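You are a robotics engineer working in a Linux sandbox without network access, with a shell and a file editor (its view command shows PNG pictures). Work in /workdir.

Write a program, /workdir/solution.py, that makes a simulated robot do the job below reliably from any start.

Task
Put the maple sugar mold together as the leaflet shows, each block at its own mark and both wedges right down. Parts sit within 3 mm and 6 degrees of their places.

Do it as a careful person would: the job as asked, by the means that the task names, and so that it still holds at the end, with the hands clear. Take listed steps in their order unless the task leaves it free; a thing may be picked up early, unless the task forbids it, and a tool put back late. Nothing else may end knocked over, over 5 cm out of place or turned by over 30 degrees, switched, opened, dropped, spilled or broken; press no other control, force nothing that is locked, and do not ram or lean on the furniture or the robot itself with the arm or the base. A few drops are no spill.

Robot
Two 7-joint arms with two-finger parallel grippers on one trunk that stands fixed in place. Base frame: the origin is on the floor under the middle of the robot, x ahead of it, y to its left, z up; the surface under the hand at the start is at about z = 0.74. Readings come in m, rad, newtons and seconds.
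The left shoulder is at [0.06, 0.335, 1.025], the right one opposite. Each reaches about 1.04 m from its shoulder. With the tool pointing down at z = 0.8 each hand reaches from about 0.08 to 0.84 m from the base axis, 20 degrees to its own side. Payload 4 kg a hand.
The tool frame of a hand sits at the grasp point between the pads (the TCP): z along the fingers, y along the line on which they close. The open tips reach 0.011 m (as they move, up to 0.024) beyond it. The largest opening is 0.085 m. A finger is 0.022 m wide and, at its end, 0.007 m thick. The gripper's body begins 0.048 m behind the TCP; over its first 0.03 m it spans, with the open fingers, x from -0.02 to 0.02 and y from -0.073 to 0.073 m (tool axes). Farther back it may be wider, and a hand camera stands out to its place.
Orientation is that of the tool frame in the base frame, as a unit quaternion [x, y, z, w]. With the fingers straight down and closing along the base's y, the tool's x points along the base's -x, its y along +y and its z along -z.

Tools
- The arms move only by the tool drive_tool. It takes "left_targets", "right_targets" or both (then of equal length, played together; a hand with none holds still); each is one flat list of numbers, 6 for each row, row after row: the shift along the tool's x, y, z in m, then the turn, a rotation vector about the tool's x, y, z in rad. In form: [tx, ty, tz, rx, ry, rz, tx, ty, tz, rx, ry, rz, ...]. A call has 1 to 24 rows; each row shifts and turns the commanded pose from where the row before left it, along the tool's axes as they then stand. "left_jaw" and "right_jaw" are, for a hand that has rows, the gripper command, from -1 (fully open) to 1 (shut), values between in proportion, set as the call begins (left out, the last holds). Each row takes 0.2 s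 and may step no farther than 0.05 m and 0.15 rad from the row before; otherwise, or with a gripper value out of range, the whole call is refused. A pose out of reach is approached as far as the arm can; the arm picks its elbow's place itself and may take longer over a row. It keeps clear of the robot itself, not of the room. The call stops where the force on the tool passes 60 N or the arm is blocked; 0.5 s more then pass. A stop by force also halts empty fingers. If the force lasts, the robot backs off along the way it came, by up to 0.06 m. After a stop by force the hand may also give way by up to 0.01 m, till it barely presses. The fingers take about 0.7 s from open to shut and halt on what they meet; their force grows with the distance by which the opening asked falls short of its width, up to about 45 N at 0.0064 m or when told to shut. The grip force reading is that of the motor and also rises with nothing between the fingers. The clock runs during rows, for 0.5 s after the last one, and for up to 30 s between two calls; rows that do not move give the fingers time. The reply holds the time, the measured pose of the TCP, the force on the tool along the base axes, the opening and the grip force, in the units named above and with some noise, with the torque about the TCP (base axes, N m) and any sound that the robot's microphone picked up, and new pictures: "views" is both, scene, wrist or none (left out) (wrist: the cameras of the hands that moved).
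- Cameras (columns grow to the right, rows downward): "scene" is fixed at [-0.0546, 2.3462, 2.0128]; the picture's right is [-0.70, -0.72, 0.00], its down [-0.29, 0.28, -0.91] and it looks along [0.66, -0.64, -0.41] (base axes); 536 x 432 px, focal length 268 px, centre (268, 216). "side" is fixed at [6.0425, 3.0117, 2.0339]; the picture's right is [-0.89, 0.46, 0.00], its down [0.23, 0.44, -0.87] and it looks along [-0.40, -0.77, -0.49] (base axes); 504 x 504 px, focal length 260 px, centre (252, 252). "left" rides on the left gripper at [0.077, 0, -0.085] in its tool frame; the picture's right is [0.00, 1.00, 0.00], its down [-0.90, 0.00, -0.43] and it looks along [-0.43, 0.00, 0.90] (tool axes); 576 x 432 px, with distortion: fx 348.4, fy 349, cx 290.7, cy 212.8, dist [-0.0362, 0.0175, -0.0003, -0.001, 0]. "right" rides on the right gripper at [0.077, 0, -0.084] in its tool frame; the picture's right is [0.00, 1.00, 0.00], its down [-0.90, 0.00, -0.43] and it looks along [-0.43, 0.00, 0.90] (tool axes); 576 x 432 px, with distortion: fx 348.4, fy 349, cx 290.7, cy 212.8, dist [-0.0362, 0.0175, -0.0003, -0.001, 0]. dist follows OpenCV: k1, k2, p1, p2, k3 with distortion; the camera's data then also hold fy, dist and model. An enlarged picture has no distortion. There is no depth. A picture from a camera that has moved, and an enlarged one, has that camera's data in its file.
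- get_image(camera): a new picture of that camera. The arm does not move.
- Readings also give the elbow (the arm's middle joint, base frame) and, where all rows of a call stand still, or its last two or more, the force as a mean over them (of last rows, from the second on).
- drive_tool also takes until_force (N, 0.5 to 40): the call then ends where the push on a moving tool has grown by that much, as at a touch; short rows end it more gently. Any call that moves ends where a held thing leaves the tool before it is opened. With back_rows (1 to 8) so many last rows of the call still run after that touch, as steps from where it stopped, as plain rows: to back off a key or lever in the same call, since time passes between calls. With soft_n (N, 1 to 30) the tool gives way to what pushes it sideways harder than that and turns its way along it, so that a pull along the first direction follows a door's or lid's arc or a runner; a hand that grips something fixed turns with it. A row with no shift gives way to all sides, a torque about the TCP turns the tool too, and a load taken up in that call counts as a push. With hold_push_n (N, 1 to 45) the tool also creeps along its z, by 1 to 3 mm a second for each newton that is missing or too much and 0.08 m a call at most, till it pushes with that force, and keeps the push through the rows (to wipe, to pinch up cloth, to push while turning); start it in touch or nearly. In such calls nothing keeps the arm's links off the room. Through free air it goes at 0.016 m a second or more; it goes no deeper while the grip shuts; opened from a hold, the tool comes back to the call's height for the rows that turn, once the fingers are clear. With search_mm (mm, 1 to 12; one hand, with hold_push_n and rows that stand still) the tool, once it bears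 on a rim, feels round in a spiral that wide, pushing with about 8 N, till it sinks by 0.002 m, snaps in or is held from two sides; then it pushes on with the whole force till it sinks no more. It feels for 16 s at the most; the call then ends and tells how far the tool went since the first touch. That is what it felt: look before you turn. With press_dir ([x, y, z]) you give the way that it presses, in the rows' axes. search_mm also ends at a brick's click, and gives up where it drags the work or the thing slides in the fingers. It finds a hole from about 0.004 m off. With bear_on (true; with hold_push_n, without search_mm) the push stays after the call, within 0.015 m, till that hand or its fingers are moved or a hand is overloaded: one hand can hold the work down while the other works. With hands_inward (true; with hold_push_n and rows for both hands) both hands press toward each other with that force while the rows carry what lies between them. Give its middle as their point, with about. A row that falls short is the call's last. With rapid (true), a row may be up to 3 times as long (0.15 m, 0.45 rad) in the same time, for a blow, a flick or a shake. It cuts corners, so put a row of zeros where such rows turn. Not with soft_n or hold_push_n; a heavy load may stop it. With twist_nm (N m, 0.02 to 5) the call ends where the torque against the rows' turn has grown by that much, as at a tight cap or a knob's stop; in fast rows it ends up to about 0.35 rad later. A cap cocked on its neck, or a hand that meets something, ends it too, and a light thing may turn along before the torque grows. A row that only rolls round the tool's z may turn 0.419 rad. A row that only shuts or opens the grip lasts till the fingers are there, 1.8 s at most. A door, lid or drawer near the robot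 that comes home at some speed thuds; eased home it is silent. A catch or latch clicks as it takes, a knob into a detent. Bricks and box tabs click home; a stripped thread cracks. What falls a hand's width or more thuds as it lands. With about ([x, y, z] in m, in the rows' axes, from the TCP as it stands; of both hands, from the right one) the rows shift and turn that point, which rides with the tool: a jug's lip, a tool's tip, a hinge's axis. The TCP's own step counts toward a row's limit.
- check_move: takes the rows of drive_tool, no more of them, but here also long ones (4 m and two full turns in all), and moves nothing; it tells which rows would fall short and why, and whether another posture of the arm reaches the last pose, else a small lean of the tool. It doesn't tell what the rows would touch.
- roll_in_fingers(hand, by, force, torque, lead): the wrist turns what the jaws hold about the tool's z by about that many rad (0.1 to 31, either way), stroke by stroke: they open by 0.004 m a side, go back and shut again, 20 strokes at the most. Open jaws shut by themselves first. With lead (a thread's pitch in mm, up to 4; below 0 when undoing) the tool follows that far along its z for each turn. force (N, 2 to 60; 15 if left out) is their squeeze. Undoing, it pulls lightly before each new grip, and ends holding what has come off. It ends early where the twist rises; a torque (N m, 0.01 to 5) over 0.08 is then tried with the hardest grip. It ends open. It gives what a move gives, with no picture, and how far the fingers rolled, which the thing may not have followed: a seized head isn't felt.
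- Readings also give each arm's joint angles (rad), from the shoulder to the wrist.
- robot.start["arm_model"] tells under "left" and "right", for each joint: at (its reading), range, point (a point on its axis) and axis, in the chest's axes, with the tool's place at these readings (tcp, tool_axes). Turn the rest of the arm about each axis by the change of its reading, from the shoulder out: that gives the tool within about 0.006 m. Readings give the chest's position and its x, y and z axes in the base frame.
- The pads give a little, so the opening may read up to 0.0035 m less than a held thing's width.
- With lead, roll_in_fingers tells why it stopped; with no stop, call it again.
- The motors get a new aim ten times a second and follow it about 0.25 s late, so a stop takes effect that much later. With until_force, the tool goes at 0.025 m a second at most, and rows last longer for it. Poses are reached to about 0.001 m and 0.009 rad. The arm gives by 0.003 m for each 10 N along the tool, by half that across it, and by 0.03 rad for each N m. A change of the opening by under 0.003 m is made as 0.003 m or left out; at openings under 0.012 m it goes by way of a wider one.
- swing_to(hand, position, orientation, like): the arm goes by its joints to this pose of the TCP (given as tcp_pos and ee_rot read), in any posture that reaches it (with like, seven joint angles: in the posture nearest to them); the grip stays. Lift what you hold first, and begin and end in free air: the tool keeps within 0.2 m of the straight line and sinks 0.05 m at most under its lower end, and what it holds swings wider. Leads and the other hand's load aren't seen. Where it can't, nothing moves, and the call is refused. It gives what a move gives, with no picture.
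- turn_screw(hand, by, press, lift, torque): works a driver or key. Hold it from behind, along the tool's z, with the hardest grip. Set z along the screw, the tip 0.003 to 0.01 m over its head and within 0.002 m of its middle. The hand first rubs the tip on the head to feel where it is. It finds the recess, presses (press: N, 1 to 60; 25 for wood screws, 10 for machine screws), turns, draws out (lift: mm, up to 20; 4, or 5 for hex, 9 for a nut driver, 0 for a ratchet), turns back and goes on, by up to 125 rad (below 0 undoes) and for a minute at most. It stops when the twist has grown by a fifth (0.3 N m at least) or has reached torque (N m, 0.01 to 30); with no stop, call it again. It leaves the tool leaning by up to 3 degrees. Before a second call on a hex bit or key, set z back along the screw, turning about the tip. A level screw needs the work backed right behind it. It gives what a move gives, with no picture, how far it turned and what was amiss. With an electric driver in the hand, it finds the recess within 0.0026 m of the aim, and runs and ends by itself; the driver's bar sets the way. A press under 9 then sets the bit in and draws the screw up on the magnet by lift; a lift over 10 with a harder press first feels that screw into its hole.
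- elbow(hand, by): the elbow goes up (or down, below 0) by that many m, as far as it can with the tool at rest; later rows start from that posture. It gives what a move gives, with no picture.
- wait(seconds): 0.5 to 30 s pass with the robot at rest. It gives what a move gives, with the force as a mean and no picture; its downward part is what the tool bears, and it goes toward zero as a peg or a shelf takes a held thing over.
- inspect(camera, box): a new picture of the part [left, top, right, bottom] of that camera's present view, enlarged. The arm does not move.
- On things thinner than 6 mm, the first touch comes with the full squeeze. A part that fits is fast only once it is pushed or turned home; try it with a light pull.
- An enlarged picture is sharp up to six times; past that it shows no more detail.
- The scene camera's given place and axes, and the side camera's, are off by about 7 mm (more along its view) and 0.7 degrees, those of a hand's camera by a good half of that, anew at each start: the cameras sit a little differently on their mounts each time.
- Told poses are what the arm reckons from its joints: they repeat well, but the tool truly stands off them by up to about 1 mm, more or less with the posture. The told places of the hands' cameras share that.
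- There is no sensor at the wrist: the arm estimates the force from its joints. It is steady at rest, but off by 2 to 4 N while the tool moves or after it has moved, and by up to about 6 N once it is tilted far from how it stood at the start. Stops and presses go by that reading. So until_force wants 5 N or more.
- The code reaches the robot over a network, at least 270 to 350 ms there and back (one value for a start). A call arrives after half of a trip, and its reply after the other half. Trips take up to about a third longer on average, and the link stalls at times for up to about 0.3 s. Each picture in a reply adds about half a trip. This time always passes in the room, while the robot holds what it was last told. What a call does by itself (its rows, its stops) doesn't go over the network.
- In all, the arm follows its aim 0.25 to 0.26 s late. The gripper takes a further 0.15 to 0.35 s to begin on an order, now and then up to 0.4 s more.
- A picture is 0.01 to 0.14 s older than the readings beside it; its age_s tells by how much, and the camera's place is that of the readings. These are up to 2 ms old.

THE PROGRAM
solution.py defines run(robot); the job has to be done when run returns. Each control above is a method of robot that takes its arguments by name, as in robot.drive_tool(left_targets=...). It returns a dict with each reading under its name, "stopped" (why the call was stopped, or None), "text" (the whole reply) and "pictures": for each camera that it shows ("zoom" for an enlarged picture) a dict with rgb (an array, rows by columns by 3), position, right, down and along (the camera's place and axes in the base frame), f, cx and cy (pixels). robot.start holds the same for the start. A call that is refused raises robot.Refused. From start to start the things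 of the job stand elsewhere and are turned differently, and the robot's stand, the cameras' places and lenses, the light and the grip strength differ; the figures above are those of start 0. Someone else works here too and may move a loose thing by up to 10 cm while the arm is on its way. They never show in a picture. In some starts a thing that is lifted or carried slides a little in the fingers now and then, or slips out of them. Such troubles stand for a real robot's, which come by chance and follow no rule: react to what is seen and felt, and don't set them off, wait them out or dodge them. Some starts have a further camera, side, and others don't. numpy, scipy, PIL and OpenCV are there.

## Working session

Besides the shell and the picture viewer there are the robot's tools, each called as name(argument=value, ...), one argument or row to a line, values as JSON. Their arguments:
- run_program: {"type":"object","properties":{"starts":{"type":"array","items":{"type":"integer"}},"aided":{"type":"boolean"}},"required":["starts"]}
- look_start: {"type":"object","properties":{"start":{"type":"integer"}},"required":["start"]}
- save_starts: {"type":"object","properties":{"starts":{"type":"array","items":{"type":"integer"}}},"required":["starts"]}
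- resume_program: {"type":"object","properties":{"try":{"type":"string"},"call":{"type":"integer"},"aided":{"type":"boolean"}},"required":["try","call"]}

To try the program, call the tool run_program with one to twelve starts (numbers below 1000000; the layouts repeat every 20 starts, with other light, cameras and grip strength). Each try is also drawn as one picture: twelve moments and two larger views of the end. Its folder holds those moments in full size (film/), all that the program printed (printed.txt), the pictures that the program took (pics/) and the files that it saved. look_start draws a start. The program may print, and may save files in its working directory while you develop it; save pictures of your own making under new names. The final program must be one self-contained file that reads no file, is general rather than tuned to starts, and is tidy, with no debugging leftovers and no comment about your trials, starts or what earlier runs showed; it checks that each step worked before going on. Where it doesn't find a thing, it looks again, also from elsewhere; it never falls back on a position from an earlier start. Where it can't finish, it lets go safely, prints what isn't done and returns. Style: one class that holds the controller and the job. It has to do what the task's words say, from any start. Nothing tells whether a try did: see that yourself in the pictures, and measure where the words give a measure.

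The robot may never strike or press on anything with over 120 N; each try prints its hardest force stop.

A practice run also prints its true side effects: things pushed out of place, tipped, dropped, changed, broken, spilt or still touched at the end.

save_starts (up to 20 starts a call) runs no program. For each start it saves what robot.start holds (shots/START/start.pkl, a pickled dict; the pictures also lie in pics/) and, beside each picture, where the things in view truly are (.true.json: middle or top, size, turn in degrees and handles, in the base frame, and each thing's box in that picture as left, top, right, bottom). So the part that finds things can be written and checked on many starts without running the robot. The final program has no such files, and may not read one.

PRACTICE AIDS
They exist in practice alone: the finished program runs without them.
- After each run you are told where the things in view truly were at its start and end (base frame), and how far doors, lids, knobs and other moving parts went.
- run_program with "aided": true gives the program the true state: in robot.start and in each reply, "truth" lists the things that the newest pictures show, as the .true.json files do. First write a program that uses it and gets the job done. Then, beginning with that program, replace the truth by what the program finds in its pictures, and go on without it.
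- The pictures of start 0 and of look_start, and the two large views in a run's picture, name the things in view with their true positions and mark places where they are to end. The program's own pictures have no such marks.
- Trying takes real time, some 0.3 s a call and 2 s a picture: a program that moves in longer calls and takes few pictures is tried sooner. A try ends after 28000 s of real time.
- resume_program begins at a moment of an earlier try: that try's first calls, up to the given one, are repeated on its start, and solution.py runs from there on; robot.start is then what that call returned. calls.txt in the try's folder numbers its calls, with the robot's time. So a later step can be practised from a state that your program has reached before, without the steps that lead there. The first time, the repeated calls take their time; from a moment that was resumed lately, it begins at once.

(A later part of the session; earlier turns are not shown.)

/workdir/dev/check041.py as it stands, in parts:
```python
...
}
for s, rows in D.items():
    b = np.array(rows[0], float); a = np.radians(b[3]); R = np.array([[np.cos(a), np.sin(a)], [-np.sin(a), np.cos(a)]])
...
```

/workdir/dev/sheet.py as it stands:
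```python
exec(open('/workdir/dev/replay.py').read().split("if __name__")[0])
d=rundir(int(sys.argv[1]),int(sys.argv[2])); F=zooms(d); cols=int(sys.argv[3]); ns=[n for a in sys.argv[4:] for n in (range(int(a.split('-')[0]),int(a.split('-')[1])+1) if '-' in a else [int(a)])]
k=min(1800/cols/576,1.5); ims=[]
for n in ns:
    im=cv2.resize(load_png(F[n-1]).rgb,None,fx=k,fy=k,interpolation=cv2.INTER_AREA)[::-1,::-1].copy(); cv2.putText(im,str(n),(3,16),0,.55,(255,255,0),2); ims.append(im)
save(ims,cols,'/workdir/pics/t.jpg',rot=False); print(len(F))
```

run_program(
  starts=[230,231,232,233,234,235,236,237,238,239],
)

```text
start 230: the program ran to its end; ended at 952 s after 579 calls; force stops 0; side effects: none; picture: runs/044_start230/film.png
truly, at the start (base frame, m): mold base middle [0.669, -0.12, 0.771], turned 24.0 degrees; tree block middle [0.518, -0.456, 0.755], turned -59.0 degrees; heart block middle [0.605, -0.329, 0.76], turned -95.0 degrees; star block middle [0.599, -0.402, 0.76], turned -95.0 degrees; divider middle [0.707, -0.351, 0.783], turned -95.0 degrees; divider middle [0.702, -0.411, 0.783], turned -95.0 degrees; divider middle [0.697, -0.471, 0.783], turned -95.0 degrees; mold side middle [0.582, 0.319, 0.773], turned 89.0 degrees; yoke middle [0.677, 0.244, 0.773], turned -174.0 degrees; wedge middle [0.764, 0.247, 0.781], turned -87.0 degrees; mold side middle [0.627, 0.33, 0.773], turned 95.0 degrees; yoke middle [0.708, 0.102, 0.773], turned -97.0 degrees; wedge middle [0.768, 0.177, 0.781], turned -87.0 degrees; mold frame board middle [0.681, 0.208, 0.76], turned -87.0 degrees; mold print board middle [0.657, -0.407, 0.752], turned -95.0 degrees
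truly, at the end (base frame, m): mold base middle [0.478, -0.014, 0.771], turned -8.0 degrees; tree block middle [0.421, -0.003, 0.767], turned -8.0 degrees; heart block middle [0.478, -0.011, 0.767], turned -8.0 degrees; star block middle [0.536, -0.019, 0.767], turned -9.0 degrees; divider middle [0.449, -0.006, 0.788], turned -8.0 degrees; divider middle [0.564, -0.023, 0.788], turned -8.0 degrees; divider middle [0.507, -0.015, 0.788], turned -8.0 degrees; mold side middle [0.473, -0.048, 0.78], turned -8.0 degrees; yoke middle [0.366, 0.001, 0.793], turned -8.0 degrees; wedge middle [0.583, -0.077, 0.804], turned 173.0 degrees; mold side middle [0.483, 0.026, 0.78], turned 172.0 degrees; yoke middle [0.589, -0.032, 0.793], turned -7.0 degrees; wedge middle [0.359, -0.045, 0.804], turned 171.0 degrees; battery charger middle [0.56, 0.68, 0.89], turned 90.0 degrees; mold print board middle [0.657, -0.407, 0.752], turned -95.0 degrees; lamp battery middle [0.73, 0.62, 0.881], turned -86.0 degrees
Setback: the side slipped out of the left hand.
The mold is put together.

start 231: the program ran to its end; ended at 903 s after 541 calls; force stops 0; side effects: none; picture: runs/044_start231/film.png
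truly, at the start (base frame, m): mold base middle [0.667, 0.031, 0.771], turned 103.0 degrees; tree block middle [0.557, -0.329, 0.76], turned -90.0 degrees; heart block middle [0.557, -0.181, 0.76], turned -90.0 degrees; star block middle [0.529, -0.257, 0.76], turned -7.0 degrees; divider middle [0.66, -0.195, 0.783], turned -90.0 degrees; divider middle [0.66, -0.255, 0.783], turned -90.0 degrees; divider middle [0.66, -0.315, 0.783], turned -90.0 degrees; mold side middle [0.535, 0.35, 0.773], turned -90.0 degrees; yoke middle [0.719, 0.464, 0.768], turned -123.0 degrees; wedge middle [0.71, 0.385, 0.781], turned -90.0 degrees; mold side middle [0.584, 0.379, 0.773], turned 90.0 degrees; yoke middle [0.689, 0.231, 0.768], turned -87.0 degrees; wedge middle [0.71, 0.315, 0.781], turned -90.0 degrees; mold print board middle [0.615, -0.255, 0.752], turned -90.0 degrees; mold frame board middle [0.625, 0.35, 0.76], turned -90.0 degrees; sugar mold leaflet middle [0.896, 0.1, 0.873], turned -88.0 degrees
truly, at the end (base frame, m): mold base middle [0.491, 0.028, 0.771], turned 100.0 degrees; tree block middle [0.499, -0.03, 0.767], turned 100.0 degrees; heart block middle [0.489, 0.027, 0.767], turned 100.0 degrees; star block middle [0.478, 0.085, 0.767], turned 100.0 degrees; divider middle [0.473, 0.113, 0.788], turned -80.0 degrees; divider middle [0.484, 0.056, 0.788], turned -80.0 degrees; divider middle [0.493, -0.002, 0.788], turned -79.0 degrees; mold side middle [0.452, 0.02, 0.78], turned -80.0 degrees; yoke middle [0.473, 0.139, 0.793], turned 99.0 degrees; wedge middle [0.518, 0.147, 0.804], turned -80.0 degrees; mold side middle [0.525, 0.034, 0.78], turned 100.0 degrees; yoke middle [0.512, -0.084, 0.793], turned 100.0 degrees; wedge middle [0.558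, -0.076, 0.804], turned 100.0 degrees; mold frame board middle [0.625, 0.35, 0.76], turned -90.0 degrees; mold print board middle [0.615, -0.255, 0.752], turned -90.0 degrees; battery charger middle [0.51, 0.83, 0.89], turned 90.0 degrees
The mold is put together.

start 232: the program ran to its end; ended at 1209 s after 737 calls; force stops 0; side effects: none; picture: runs/044_start232/film.png
truly, at the start (base frame, m): mold base middle [0.62, -0.034, 0.771], turned -11.0 degrees; tree block middle [0.461, -0.334, 0.749], turned -117.0 degrees; heart block middle [0.589, -0.199, 0.76], turned -65.0 degrees; star block middle [0.559, -0.312, 0.76], turned -87.0 degrees; divider middle [0.658, -0.246, 0.783], turned -87.0 degrees; divider middle [0.662, -0.306, 0.783], turned -87.0 degrees; divider middle [0.665, -0.366, 0.783], turned -87.0 degrees; mold side middle [0.544, 0.298, 0.773], turned -89.0 degrees; yoke middle [0.718, 0.449, 0.762], turned -130.0 degrees; wedge middle [0.718, 0.335, 0.781], turned -89.0 degrees; mold side middle [0.596, 0.298, 0.773], turned 91.0 degrees; yoke middle [0.703, 0.195, 0.768], turned -106.0 degrees; wedge middle [0.719, 0.265, 0.781], turned -89.0 degrees; mold frame board middle [0.634, 0.299, 0.76], turned -89.0 degrees; mold print board middle [0.617, -0.309, 0.752], turned -87.0 degrees
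truly, at the end (base frame, m): mold base middle [0.527, 0.054, 0.771], turned -15.0 degrees; tree block middle [0.472, 0.072, 0.767], turned -16.0 degrees; heart block middle [0.528, 0.057, 0.767], turned -15.0 degrees; star block middle [0.584, 0.041, 0.767], turned -15.0 degrees; divider middle [0.556, 0.05, 0.788], turned -15.0 degrees; divider middle [0.612, 0.033, 0.788], turned -15.0 degrees; divider middle [0.5, 0.065, 0.788], turned -15.0 degrees; mold side middle [0.538, 0.092, 0.78], turned 165.0 degrees; yoke middle [0.636, 0.023, 0.793], turned -15.0 degrees; wedge middle [0.624, -0.022, 0.804], turned 164.0 degrees; mold side middle [0.519, 0.021, 0.78], turned -15.0 degrees; yoke middle [0.418, 0.082, 0.793], turned -14.0 degrees; wedge middle [0.406, 0.037, 0.804], turned 165.0 degrees; mold print board middle [0.617, -0.309, 0.752], turned -87.0 degrees; mold frame board middle [0.633, 0.298, 0.76], turned -90.0 degrees; battery charger middle [0.51, 0.78, 0.89], turned 90.0 degrees
Setback: the star is not where it was.
Setback: the divider slipped out of the right hand.
Setback: the divider slipped out of the right hand.
Setback: the yoke slipped out of the left hand.
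The mold is put together.

start 233: the program ran to its end; ended at 876 s after 545 calls; force stops 0; side effects: none; picture: runs/044_start233/film.png
truly, at the start (base frame, m): mold base middle [0.539, -0.063, 0.771], turned 26.0 degrees; tree block middle [0.423, -0.433, 0.755], turned -126.0 degrees; heart block middle [0.501, -0.273, 0.76], turned -91.0 degrees; star block middle [0.5, -0.347, 0.76], turned -91.0 degrees; divider middle [0.604, -0.288, 0.783], turned -91.0 degrees; divider middle [0.603, -0.348, 0.783], turned -91.0 degrees; divider middle [0.602, -0.408, 0.783], turned -91.0 degrees; mold side middle [0.48, 0.251, 0.773], turned -91.0 degrees; yoke middle [0.635, 0.375, 0.768], turned -131.0 degrees; wedge middle [0.656, 0.282, 0.781], turned -91.0 degrees; mold side middle [0.532, 0.25, 0.773], turned 89.0 degrees; yoke middle [0.628, 0.142, 0.773], turned 61.0 degrees; wedge middle [0.654, 0.212, 0.781], turned -91.0 degrees; mold frame board middle [0.57, 0.249, 0.76], turned -91.0 degrees; mold print board middle [0.558, -0.347, 0.752], turned -91.0 degrees; sugar mold leaflet middle [0.844, 0.02, 0.873], turned -85.0 degrees
truly, at the end (base frame, m): mold base middle [0.482, -0.052, 0.771], turned 26.0 degrees; tree block middle [0.428, -0.074, 0.767], turned 26.0 degrees; heart block middle [0.48, -0.049, 0.767], turned 26.0 degrees; star block middle [0.533, -0.024, 0.767], turned 26.0 degrees; divider middle [0.455, -0.061, 0.788], turned -155.0 degrees; divider middle [0.507, -0.036, 0.788], turned -155.0 degrees; divider middle [0.559, -0.011, 0.788], turned -155.0 degrees; mold side middle [0.465, -0.016, 0.78], turned -154.0 degrees; yoke middle [0.584, -0.004, 0.793], turned 25.0 degrees; wedge middle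 [0.604, -0.046, 0.804], turned -155.0 degrees; mold side middle [0.496, -0.083, 0.78], turned 25.0 degrees; yoke middle [0.38, -0.102, 0.793], turned 25.0 degrees; wedge middle [0.399, -0.144, 0.804], turned -155.0 degrees; mold print board middle [0.558, -0.347, 0.752], turned -91.0 degrees; battery charger middle [0.46, 0.73, 0.89], turned 90.0 degrees; mold frame board middle [0.57, 0.249, 0.76], turned -91.0 degrees
The mold is put together.

start 234: the program ran to its end; ended at 925 s after 558 calls; force stops 0; side effects: none; picture: runs/044_start234/film.png
truly, at the start (base frame, m): mold base middle [0.667, -0.025, 0.771], turned 145.0 degrees; tree block middle [0.607, -0.381, 0.76], turned -90.0 degrees; heart block middle [0.611, -0.21, 0.76], turned 94.0 degrees; star block middle [0.55, -0.297, 0.757], turned -3.0 degrees; divider middle [0.709, -0.247, 0.783], turned -90.0 degrees; divider middle [0.71, -0.307, 0.783], turned -90.0 degrees; divider middle [0.71, -0.367, 0.783], turned -90.0 degrees; mold side middle [0.594, 0.344, 0.773], turned -97.0 degrees; yoke middle [0.749, 0.417, 0.773], turned 101.0 degrees; wedge middle [0.772, 0.359, 0.781], turned -97.0 degrees; mold side middle [0.646, 0.338, 0.773], turned 83.0 degrees; yoke middle [0.697, 0.259, 0.773], turned -7.0 degrees; wedge middle [0.764, 0.289, 0.781], turned -97.0 degrees; mold print board middle [0.665, -0.307, 0.752], turned -90.0 degrees
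truly, at the end (base frame, m): mold base middle [0.527, 0.041, 0.771], turned 146.0 degrees; tree block middle [0.574, 0.007, 0.767], turned 146.0 degrees; heart block middle [0.526, 0.039, 0.767], turned 146.0 degrees; star block middle [0.477, 0.071, 0.767], turned 146.0 degrees; divider middle [0.453, 0.088, 0.788], turned -35.0 degrees; divider middle [0.55, 0.022, 0.788], turned -34.0 degrees; divider middle [0.502, 0.055, 0.788], turned -34.0 degrees; mold side middle [0.547, 0.069, 0.78], turned 146.0 degrees; yoke middle [0.434, 0.105, 0.793], turned 145.0 degrees; wedge middle [0.648, 0.017, 0.804], turned -33.0 degrees; mold side middle [0.505, 0.008, 0.78], turned -34.0 degrees; yoke middle [0.622, -0.021, 0.793], turned 145.0 degrees; wedge middle [0.46, 0.143, 0.804], turned 145.0 degrees; mold print board middle [0.665, -0.307, 0.752], turned -90.0 degrees; battery charger middle [0.56, 0.78, 0.89], turned 90.0 degrees; mold frame board middle [0.683, 0.334, 0.76], turned -96.0 degrees
The mold is put together.

start 235: the program ran to its end; ended at 1671 s after 885 calls; force stops 0; side effects: none; picture: runs/044_start235/film.png
truly, at the start (base frame, m): mold base middle [0.534, -0.014, 0.771], turned 13.0 degrees; tree block middle [0.494, -0.387, 0.76], turned -82.0 degrees; heart block middle [0.46, -0.22, 0.76], turned -129.0 degrees; star block middle [0.483, -0.314, 0.76], turned -82.0 degrees; divider middle [0.577, -0.24, 0.783], turned -82.0 degrees; divider middle [0.585, -0.3, 0.783], turned -82.0 degrees; divider middle [0.594, -0.359, 0.783], turned -82.0 degrees; mold side middle [0.483, 0.3, 0.773], turned -90.0 degrees; yoke middle [0.628, 0.425, 0.768], turned -13.0 degrees; wedge middle [0.658, 0.336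, 0.781], turned -90.0 degrees; mold side middle [0.535, 0.3, 0.773], turned 90.0 degrees; yoke middle [0.589, 0.179, 0.768], turned 166.0 degrees; wedge middle [0.658, 0.266, 0.781], turned -90.0 degrees; mold print board middle [0.541, -0.306, 0.752], turned -82.0 degrees; mold frame board middle [0.573, 0.301, 0.76], turned -90.0 degrees
truly, at the end (base frame, m): mold base middle [0.5, 0.0, 0.771], turned 9.0 degrees; tree block middle [0.443, -0.006, 0.767], turned 9.0 degrees; heart block middle [0.5, 0.003, 0.767], turned 9.0 degrees; star block middle [0.557, 0.013, 0.767], turned 9.0 degrees; divider middle [0.586, 0.019, 0.788], turned 9.0 degrees; divider middle [0.528, 0.008, 0.788], turned 9.0 degrees; divider middle [0.471, -0.001, 0.788], turned 9.0 degrees; mold side middle [0.494, 0.04, 0.78], turned -171.0 degrees; yoke middle [0.612, 0.018, 0.793], turned 9.0 degrees; wedge middle [0.619, -0.028, 0.804], turned 9.0 degrees; mold side middle [0.506, -0.033, 0.78], turned 9.0 degrees; yoke middle [0.389, -0.015, 0.793], turned 9.0 degrees; wedge middle [0.698, 0.141, 0.75], turned -163.0 degrees; mold print board middle [0.541, -0.306, 0.752], turned -82.0 degrees; mold frame board middle [0.573, 0.3, 0.76], turned -90.0 degrees; battery charger middle [0.46, 0.78, 0.89], turned 90.0 degrees
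Setback: the star slipped out of the right hand.
Setback: the wedge slipped out of the left hand.
Setback: the wedge could not be gripped where it lay.
Setback: the wedge could not be gripped where it lay.
Setback: the divider could not be gripped where it lay.
Setback: the wedge could not be gripped where it lay.
Setback: the wedge could not be gripped where it lay.
Setback: the divider could not be gripped where it lay.
Setback: the wedge could not be gripped where it lay.
Setback: the divider could not be gripped where it lay.
Setback: the wedge could not be gripped where it lay.
Setback: the wedge could not be gripped where it lay.
Setback: the divider could not be gripped where it lay.
Not done: divider after the star, tree-end wedge.

start 236: the program ran to its end; ended at 1451 s after 812 calls; force stops 0; side effects: none; picture: runs/044_start236/film.png
truly, at the start (base frame, m): mold base middle [0.519, -0.013, 0.771], turned -97.0 degrees; tree block middle [0.477, -0.397, 0.76], turned 5.0 degrees; heart block middle [0.469, -0.203, 0.76], turned 88.0 degrees; star block middle [0.453, -0.295, 0.758], turned -153.0 degrees; divider middle [0.61, -0.245, 0.783], turned -90.0 degrees; divider middle [0.61, -0.305, 0.783], turned -90.0 degrees; divider middle [0.61, -0.365, 0.783], turned -90.0 degrees; mold side middle [0.485, 0.3, 0.773], turned -90.0 degrees; yoke middle [0.676, 0.438, 0.768], turned 14.0 degrees; mold side middle [0.537, 0.3, 0.773], turned 90.0 degrees; yoke middle [0.665, 0.171, 0.768], turned 173.0 degrees; wedge middle [0.66, 0.265, 0.781], turned -90.0 degrees; mold print board middle [0.565, -0.305, 0.752], turned -90.0 degrees; mold frame board middle [0.575, 0.3, 0.76], turned -90.0 degrees
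truly, at the end (base frame, m): mold base middle [0.522, -0.01, 0.771], turned -97.0 degrees; tree block middle [0.533, 0.048, 0.767], turned -97.0 degrees; heart block middle [0.526, -0.01, 0.767], turned -97.0 degrees; star block middle [0.519, -0.067, 0.767], turned -97.0 degrees; divider middle [0.523, -0.039, 0.788], turned -97.0 degrees; divider middle [0.516, -0.096, 0.788], turned -96.0 degrees; divider middle [0.529, 0.019, 0.788], turned -97.0 degrees; mold side middle [0.489, -0.006, 0.78], turned -97.0 degrees; yoke middle [0.508, -0.121, 0.793], turned -97.0 degrees; wedge middle [0.489, 0.108, 0.804], turned -97.0 degrees; mold side middle [0.562, -0.014, 0.78], turned 83.0 degrees; yoke middle [0.535, 0.103, 0.793], turned -96.0 degrees; wedge middle [0.463, -0.116, 0.804], turned -97.0 degrees; mold print board middle [0.565, -0.305, 0.752], turned -90.0 degrees; mold frame board middle [0.575, 0.3, 0.76], turned -90.0 degrees; battery charger middle [0.46, 0.78, 0.89], turned 90.0 degrees
Setback: the star slipped out of the right hand.
Setback: the divider after the star does not go in.
Setback: the divider slipped out of the right hand.
Setback: the divider could not be gripped where it lay.
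Setback: the divider could not be gripped where it lay.
The mold is put together.

start 237: the program ran to its end; ended at 911 s after 544 calls; force stops 0; side effects: none; picture: runs/044_start237/film.png
truly, at the start (base frame, m): mold base middle [0.598, -0.075, 0.771], turned 81.0 degrees; tree block middle [0.507, -0.429, 0.76], turned -90.0 degrees; heart block middle [0.507, -0.281, 0.76], turned -90.0 degrees; star block middle [0.507, -0.355, 0.76], turned -90.0 degrees; divider middle [0.61, -0.295, 0.783], turned -90.0 degrees; divider middle [0.61, -0.355, 0.783], turned -90.0 degrees; divider middle [0.61, -0.415, 0.783], turned -90.0 degrees; mold side middle [0.493, 0.338, 0.773], turned 91.0 degrees; yoke middle [0.672, 0.371, 0.768], turned 104.0 degrees; wedge middle [0.66, 0.285, 0.781], turned -90.0 degrees; mold side middle [0.558, 0.404, 0.773], turned 89.0 degrees; yoke middle [0.649, 0.157, 0.768], turned 104.0 degrees; wedge middle [0.66, 0.215, 0.781], turned -90.0 degrees; mold frame board middle [0.575, 0.25, 0.76], turned -90.0 degrees; mold print board middle [0.565, -0.355, 0.752], turned -90.0 degrees
truly, at the end (base frame, m): mold base middle [0.451, -0.054, 0.771], turned 85.0 degrees; tree block middle [0.443, -0.111, 0.767], turned 86.0 degrees; heart block middle [0.447, -0.053, 0.767], turned 85.0 degrees; star block middle [0.452, 0.005, 0.767], turned 85.0 degrees; divider middle [0.451, -0.024, 0.788], turned -95.0 degrees; divider middle [0.446, -0.082, 0.788], turned -95.0 degrees; divider middle [0.456, 0.034, 0.788], turned -95.0 degrees; mold side middle [0.485, -0.057, 0.78], turned 85.0 degrees; yoke middle [0.442, -0.167, 0.793], turned 85.0 degrees; wedge middle [0.507, 0.054, 0.804],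 turned -93.0 degrees; mold side middle [0.411, -0.05, 0.78], turned -95.0 degrees; yoke middle [0.461, 0.058, 0.793], turned 85.0 degrees; wedge middle [0.489, -0.17, 0.804], turned -95.0 degrees; mold print board middle [0.565, -0.355, 0.752], turned -90.0 degrees; battery charger middle [0.46, 0.73, 0.89], turned 90.0 degrees; lamp battery middle [0.63, 0.67, 0.881], turned -86.0 degrees
The mold is put together.

start 238: the program ran to its end; ended at 1117 s after 659 calls; force stops 0; side effects: none; picture: runs/044_start238/film.png
truly, at the start (base frame, m): mold base middle [0.519, -0.066, 0.771], turned 93.0 degrees; tree block middle [0.463, -0.436, 0.76], turned -28.0 degrees; heart block middle [0.489, -0.263, 0.76], turned 118.0 degrees; star block middle [0.495, -0.357, 0.76], turned -93.0 degrees; divider middle [0.6, -0.302, 0.783], turned -93.0 degrees; divider middle [0.598, -0.362, 0.783], turned -93.0 degrees; divider middle [0.595, -0.421, 0.783], turned -93.0 degrees; mold side middle [0.485, 0.25, 0.773], turned -90.0 degrees; yoke middle [0.597, 0.322, 0.773], turned 0.0 degrees; wedge middle [0.66, 0.285, 0.781], turned -90.0 degrees; mold side middle [0.537, 0.25, 0.773], turned 90.0 degrees; yoke middle [0.643, 0.094, 0.768], turned -3.0 degrees; wedge middle [0.66, 0.215, 0.781], turned -90.0 degrees; mold frame board middle [0.575, 0.25, 0.76], turned -90.0 degrees; mold print board middle [0.553, -0.36, 0.752], turned -93.0 degrees; sugar mold leaflet middle [0.837, -0.108, 0.873], turned -94.0 degrees
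truly, at the end (base frame, m): mold base middle [0.408, -0.066, 0.771], turned 92.0 degrees; tree block middle [0.407, -0.124, 0.767], turned 92.0 degrees; heart block middle [0.406, -0.066, 0.767], turned 92.0 degrees; star block middle [0.403, -0.008, 0.767], turned 92.0 degrees; divider middle [0.406, -0.095, 0.788], turned -88.0 degrees; divider middle [0.405, -0.037, 0.788], turned -89.0 degrees; divider middle [0.402, 0.021, 0.788], turned -89.0 degrees; mold side middle [0.369, -0.067, 0.78], turned -88.0 degrees; yoke middle [0.413, -0.179, 0.793], turned 91.0 degrees; wedge middle [0.452, 0.048, 0.804], turned -89.0 degrees; mold side middle [0.443, -0.065, 0.78], turned 92.0 degrees; yoke middle [0.406, 0.047, 0.793], turned 91.0 degrees; wedge middle [0.459, -0.178, 0.804], turned -90.0 degrees; mold print board middle [0.553, -0.36, 0.752], turned -93.0 degrees; battery charger middle [0.46, 0.73, 0.89], turned 90.0 degrees; lamp battery middle [0.63, 0.67, 0.881], turned -86.0 degrees
Setback: the divider slipped out of the right hand.
Setback: the yoke slipped out of the left hand.
The mold is put together.

start 239: the program ran to its end; ended at 1139 s after 651 calls; force stops 0; side effects: none; picture: runs/044_start239/film.png
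truly, at the start (base frame, m): mold base middle [0.597, -0.128, 0.771], turned 21.0 degrees; tree block middle [0.482, -0.457, 0.749], turned 179.0 degrees; heart block middle [0.557, -0.331, 0.76], turned -90.0 degrees; star block middle [0.589, -0.399, 0.76], turned -179.0 degrees; divider middle [0.66, -0.345, 0.783], turned -90.0 degrees; divider middle [0.66, -0.405, 0.783], turned -90.0 degrees; mold side middle [0.544, 0.209, 0.773], turned -92.0 degrees; yoke middle [0.729, 0.343, 0.768], turned 103.0 degrees; wedge middle [0.72, 0.237, 0.781], turned -92.0 degrees; mold side middle [0.596, 0.207, 0.773], turned 88.0 degrees; yoke middle [0.669, 0.072, 0.768], turned 176.0 degrees; wedge middle [0.718, 0.167, 0.781], turned -92.0 degrees; mold print board middle [0.615, -0.405, 0.752], turned -90.0 degrees; mold frame board middle [0.634, 0.205, 0.76], turned -92.0 degrees
truly, at the end (base frame, m): mold base middle [0.436, -0.107, 0.771], turned 47.0 degrees; tree block middle [0.394, -0.148, 0.767], turned 47.0 degrees; heart block middle [0.434, -0.105, 0.767], turned 47.0 degrees; star block middle [0.473, -0.063, 0.767], turned 47.0 degrees; divider middle [0.413, -0.126, 0.788], turned 47.0 degrees; divider middle [0.493, -0.041, 0.788], turned -133.0 degrees; divider middle [0.453, -0.084, 0.788], turned -133.0 degrees; mold side middle [0.406, -0.08, 0.78], turned -133.0 degrees; yoke middle [0.513, -0.025, 0.793], turned 47.0 degrees; wedge middle [0.547, -0.057, 0.804], turned -133.0 degrees; mold side middle [0.461, -0.131, 0.78], turned 47.0 degrees; yoke middle [0.36, -0.191, 0.793], turned 46.0 degrees; wedge middle [0.393, -0.223, 0.804], turned -134.0 degrees; battery charger middle [0.51, 0.68, 0.89], turned 90.0 degrees; mold print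 board middle [0.615, -0.404, 0.752], turned -90.0 degrees; lamp battery middle [0.68, 0.62, 0.881], turned -86.0 degrees
Setback: the base is not where it was.
Setback: the yoke slipped out of the left hand.
The mold is put together.
```

```bash
cd /workdir && python - <<'EOF'
src=open('dev/check041.py').read()
head,tail=src.split('D = {')[0],src[src.index('for s, rows in D.items()'):]
D='''D = {
230:[(0.478,-0.014,0.771,-8),(0.421,-0.003,0.767,-8),(0.478,-0.011,0.767,-8),(0.536,-0.019,0.767,-9),(0.449,-0.006,0.788,-8),(0.564,-0.023,0.788,-8),(0.507,-0.015,0.788,-8),(0.473,-0.048,0.78,-8),(0.366,0.001,0.793,-8),(0.583,-0.077,0.804,173),(0.483,0.026,0.78,172),(0.589,-0.032,0.793,-7),(0.359,-0.045,0.804,171)],
231:[(0.491,0.028,0.771,100),(0.499,-0.03,0.767,100),(0.489,0.027,0.767,100),(0.478,0.085,0.767,100),(0.473,0.113,0.788,-80),(0.484,0.056,0.788,-80),(0.493,-0.002,0.788,-79),(0.452,0.02,0.78,-80),(0.473,0.139,0.793,99),(0.518,0.147,0.804,-80),(0.525,0.034,0.78,100),(0.512,-0.084,0.793,100),(0.558,-0.076,0.804,100)],
232:[(0.527,0.054,0.771,-15),(0.472,0.072,0.767,-16),(0.528,0.057,0.767,-15),(0.584,0.041,0.767,-15),(0.556,0.05,0.788,-15),(0.612,0.033,0.788,-15),(0.5,0.065,0.788,-15),(0.538,0.092,0.78,165),(0.636,0.023,0.793,-15),(0.624,-0.022,0.804,164),(0.519,0.021,0.78,-15),(0.418,0.082,0.793,-14),(0.406,0.037,0.804,165)],
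233:[(0.482,-0.052,0.771,26),(0.428,-0.074,0.767,26),(0.48,-0.049,0.767,26),(0.533,-0.024,0.767,26),(0.455,-0.061,0.788,-155),(0.507,-0.036,0.788,-155),(0.559,-0.011,0.788,-155),(0.465,-0.016,0.78,-154),(0.584,-0.004,0.793,25),(0.604,-0.046,0.804,-155),(0.496,-0.083,0.78,25),(0.38,-0.102,0.793,25),(0.399,-0.144,0.804,-155)],
234:[(0.527,0.041,0.771,146),(0.574,0.007,0.767,146),(0.526,0.039,0.767,146),(0.477,0.071,0.767,146),(0.453,0.088,0.788,-35),(0.55,0.022,0.788,-34),(0.502,0.055,0.788,-34),(0.547,0.069,0.78,146),(0.434,0.105,0.793,145),(0.648,0.017,0.804,-33),(0.505,0.008,0.78,-34),(0.622,-0.021,0.793,145),(0.46,0.143,0.804,145)],
235:[(0.5,0.0,0.771,9),(0.443,-0.006,0.767,9),(0.5,0.003,0.767,9),(0.557,0.013,0.767,9),(0.586,0.019,0.788,9),(0.528,0.008,0.788,9),(0.471,-0.001,0.788,9),(0.494,0.04,0.78,-171),(0.612,0.018,0.793,9),(0.619,-0.028,0.804,9),(0.506,-0.033,0.78,9),(0.389,-0.015,0.793,9),(0.698,0.141,0.75,-163)],
236:[(0.522,-0.01,0.771,-97),(0.533,0.048,0.767,-97),(0.526,-0.01,0.767,-97),(0.519,-0.067,0.767,-97),(0.523,-0.039,0.788,-97),(0.516,-0.096,0.788,-96),(0.529,0.019,0.788,-97),(0.489,-0.006,0.78,-97),(0.508,-0.121,0.793,-97),(0.489,0.108,0.804,-97),(0.562,-0.014,0.78,83),(0.535,0.103,0.793,-96),(0.463,-0.116,0.804,-97)],
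237:[(0.451,-0.054,0.771,85),(0.443,-0.111,0.767,86),(0.447,-0.053,0.767,85),(0.452,0.005,0.767,85),(0.451,-0.024,0.788,-95),(0.446,-0.082,0.788,-95),(0.456,0.034,0.788,-95),(0.485,-0.057,0.78,85),(0.442,-0.167,0.793,85),(0.507,0.054,0.804,-93),(0.411,-0.05,0.78,-95),(0.461,0.058,0.793,85),(0.489,-0.17,0.804,-95)],
238:[(0.408,-0.066,0.771,92),(0.407,-0.124,0.767,92),(0.406,-0.066,0.767,92),(0.403,-0.008,0.767,92),(0.406,-0.095,0.788,-88),(0.405,-0.037,0.788,-89),(0.402,0.021,0.788,-89),(0.369,-0.067,0.78,-88),(0.413,-0.179,0.793,91),(0.452,0.048,0.804,-89),(0.443,-0.065,0.78,92),(0.406,0.047,0.793,91),(0.459,-0.178,0.804,-90)],
239:[(0.436,-0.107,0.771,47),(0.394,-0.148,0.767,47),(0.434,-0.105,0.767,47),(0.473,-0.063,0.767,47),(0.413,-0.126,0.788,47),(0.493,-0.041,0.788,-133),(0.453,-0.084,0.788,-133),(0.406,-0.08,0.78,-133),(0.513,-0.025,0.793,47),(0.547,-0.057,0.804,-133),(0.461,-0.131,0.78,47),(0.36,-0.191,0.793,46),(0.393,-0.223,0.804,-134)],
}
'''
exec(head+D+tail)
import cv2, glob
ims=[]
for s in range(230,240):
    fs=sorted(glob.glob(f'runs/044_start{s}/pics/*_zoom.png'), key=lambda f:int(f.split('/')[-1].split('_')[0]))
    im=cv2.resize(cv2.imread(fs[-2]),(360,270),interpolation=cv2.INTER_AREA)[::-1,::-1].copy()
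    cv2.putText(im,str(s),(4,20),0,.7,(0,255,255),2); ims.append(im)
cv2.imwrite('pics/end044.jpg',np.vstack([np.hstack(ims[i:i+5]) for i in range(0,10,5)]))
EOF
n=$(ls runs/044_start235/pics | grep -c zoom.png); echo $n; python dev/sheet.py 44 235 7 $((n-55))-$((n-21))
```

```text
230 tre(-58,3,27,0) hea(0,3,27,0) sta(58,3,27,-1) div(-30,4,48,0) div(29,3,48,0) div(86,3,48,0) sid(0,-34,40,0) sid(-1,40,40,180) yok(-113,-1,53,0) yok(112,-2,53,1) wed(-114,-47,64,179) wed(113,-48,64,181)
231 tre(-59,2,27,0) hea(-1,2,27,0) sta(58,3,27,0) div(-30,3,48,181) div(29,2,48,180) div(87,3,48,180) sid(0,-35,40,0) sid(-1,40,40,180) yok(-114,-1,53,0) yok(112,-2,53,-1) wed(-114,-48,64,0) wed(113,-47,64,180)
232 tre(-58,3,27,-1) hea(0,3,27,0) sta(58,2,27,0) div(-29,4,48,0) div(29,4,48,0) div(88,2,48,0) sid(1,-34,40,0) sid(1,40,40,180) yok(-113,-1,53,1) yok(113,-2,53,0) wed(-112,-48,64,180) wed(113,-48,64,179)
233 tre(-58,4,27,0) hea(0,4,27,0) sta(58,3,27,0) div(-28,4,48,179) div(29,3,48,179) div(87,3,48,179) sid(-1,-34,40,-1) sid(1,40,40,180) yok(-114,0,53,-1) yok(113,-2,53,-1) wed(-115,-46,64,179) wed(112,-48,64,179)
234 tre(-58,2,27,0) hea(0,2,27,0) sta(58,3,27,0) div(-30,3,48,180) div(29,2,48,180) div(88,2,48,179) sid(-1,-34,40,0) sid(0,40,40,180) yok(-113,-2,53,-1) yok(113,-1,53,-1) wed(-114,-48,64,181) wed(113,-47,64,-1)
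235 tre(-57,3,27,0) hea(0,3,27,0) sta(58,4,27,0) div(-29,4,48,0) div(29,4,48,0) div(88,5,48,0) sid(1,-34,40,0) sid(0,40,40,180) yok(-112,3,53,0) yok(113,0,53,0) wed(113,-46,64,0) wed(218,108,10,188)
236 tre(-59,4,27,0) hea(0,4,27,0) sta(57,4,27,0) div(-30,3,48,0) div(29,5,48,0) div(86,5,48,1) sid(0,-33,40,0) sid(-1,40,40,180) yok(-114,-1,53,1) yok(112,0,53,0) wed(-113,-47,64,0) wed(112,-46,64,0)
237 tre(-57,3,27,1) hea(1,4,27,0) sta(59,4,27,0) div(-28,3,48,180) div(30,3,48,180) div(88,3,48,180) sid(0,-34,40,0) sid(0,40,40,180) yok(-113,-1,53,0) yok(112,0,53,0) wed(-112,-48,64,180) wed(112,-46,64,182)
238 tre(-58,3,27,0) hea(0,2,27,0) sta(58,3,27,0) div(-29,3,48,180) div(29,2,48,179) div(87,3,48,179) sid(0,-35,40,0) sid(0,39,40,180) yok(-113,-1,53,-1) yok(113,-2,53,-1) wed(-114,-47,64,178) wed(112,-48,64,179)
239 tre(-59,3,27,0) hea(0,3,27,0) sta(57,3,27,0) div(-30,4,48,0) div(28,3,48,180) div(87,3,48,180) sid(-1,-35,40,0) sid(-1,40,40,180) yok(-113,-2,53,-1) yok(112,0,53,0) wed(-114,-48,64,179) wed(112,-47,64,180)
171
171
```

View /workdir/pics/end044.jpg

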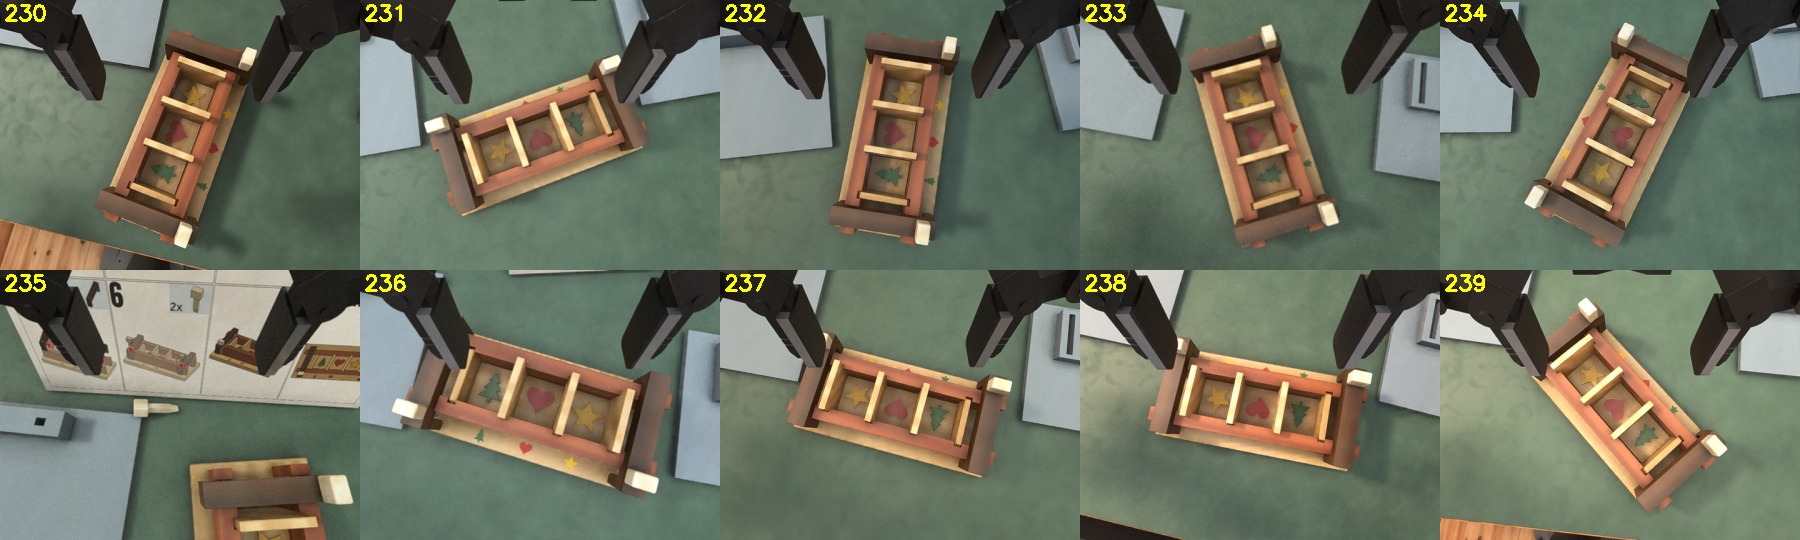

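View /workdir/pics/t.jpg

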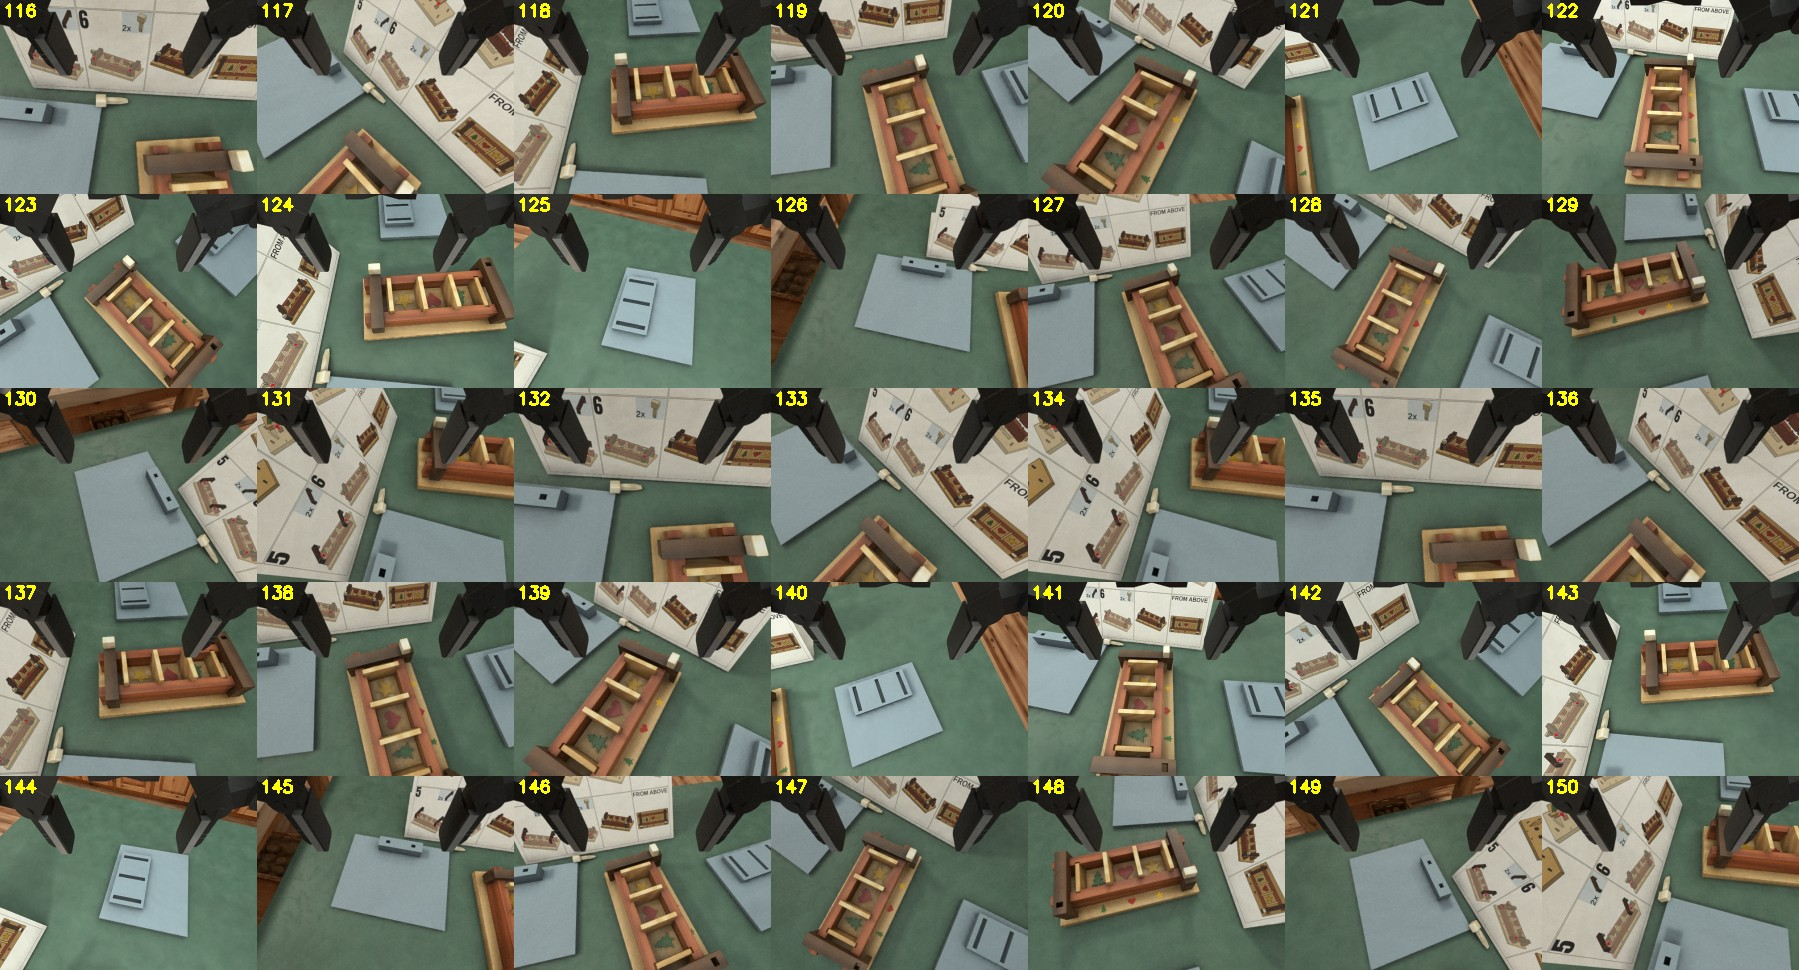

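```bash
cd /workdir && md5sum solution.py runs/044_start230/solution.py runs/044_start239/solution.py && grep -c "^class " solution.py && grep -c "slipped" runs/044_start23*/printed.txt
```

```text
b1fc89c8b8c06055864ebbde15343ebb  solution.py
b1fc89c8b8c06055864ebbde15343ebb  runs/044_start230/solution.py
b1fc89c8b8c06055864ebbde15343ebb  runs/044_start239/solution.py
1
runs/044_start230/printed.txt:1
runs/044_start231/printed.txt:0
runs/044_start232/printed.txt:3
runs/044_start233/printed.txt:0
runs/044_start234/printed.txt:0
runs/044_start235/printed.txt:2
runs/044_start236/printed.txt:2
runs/044_start237/printed.txt:0
runs/044_start238/printed.txt:2
runs/044_start239/printed.txt:1
```

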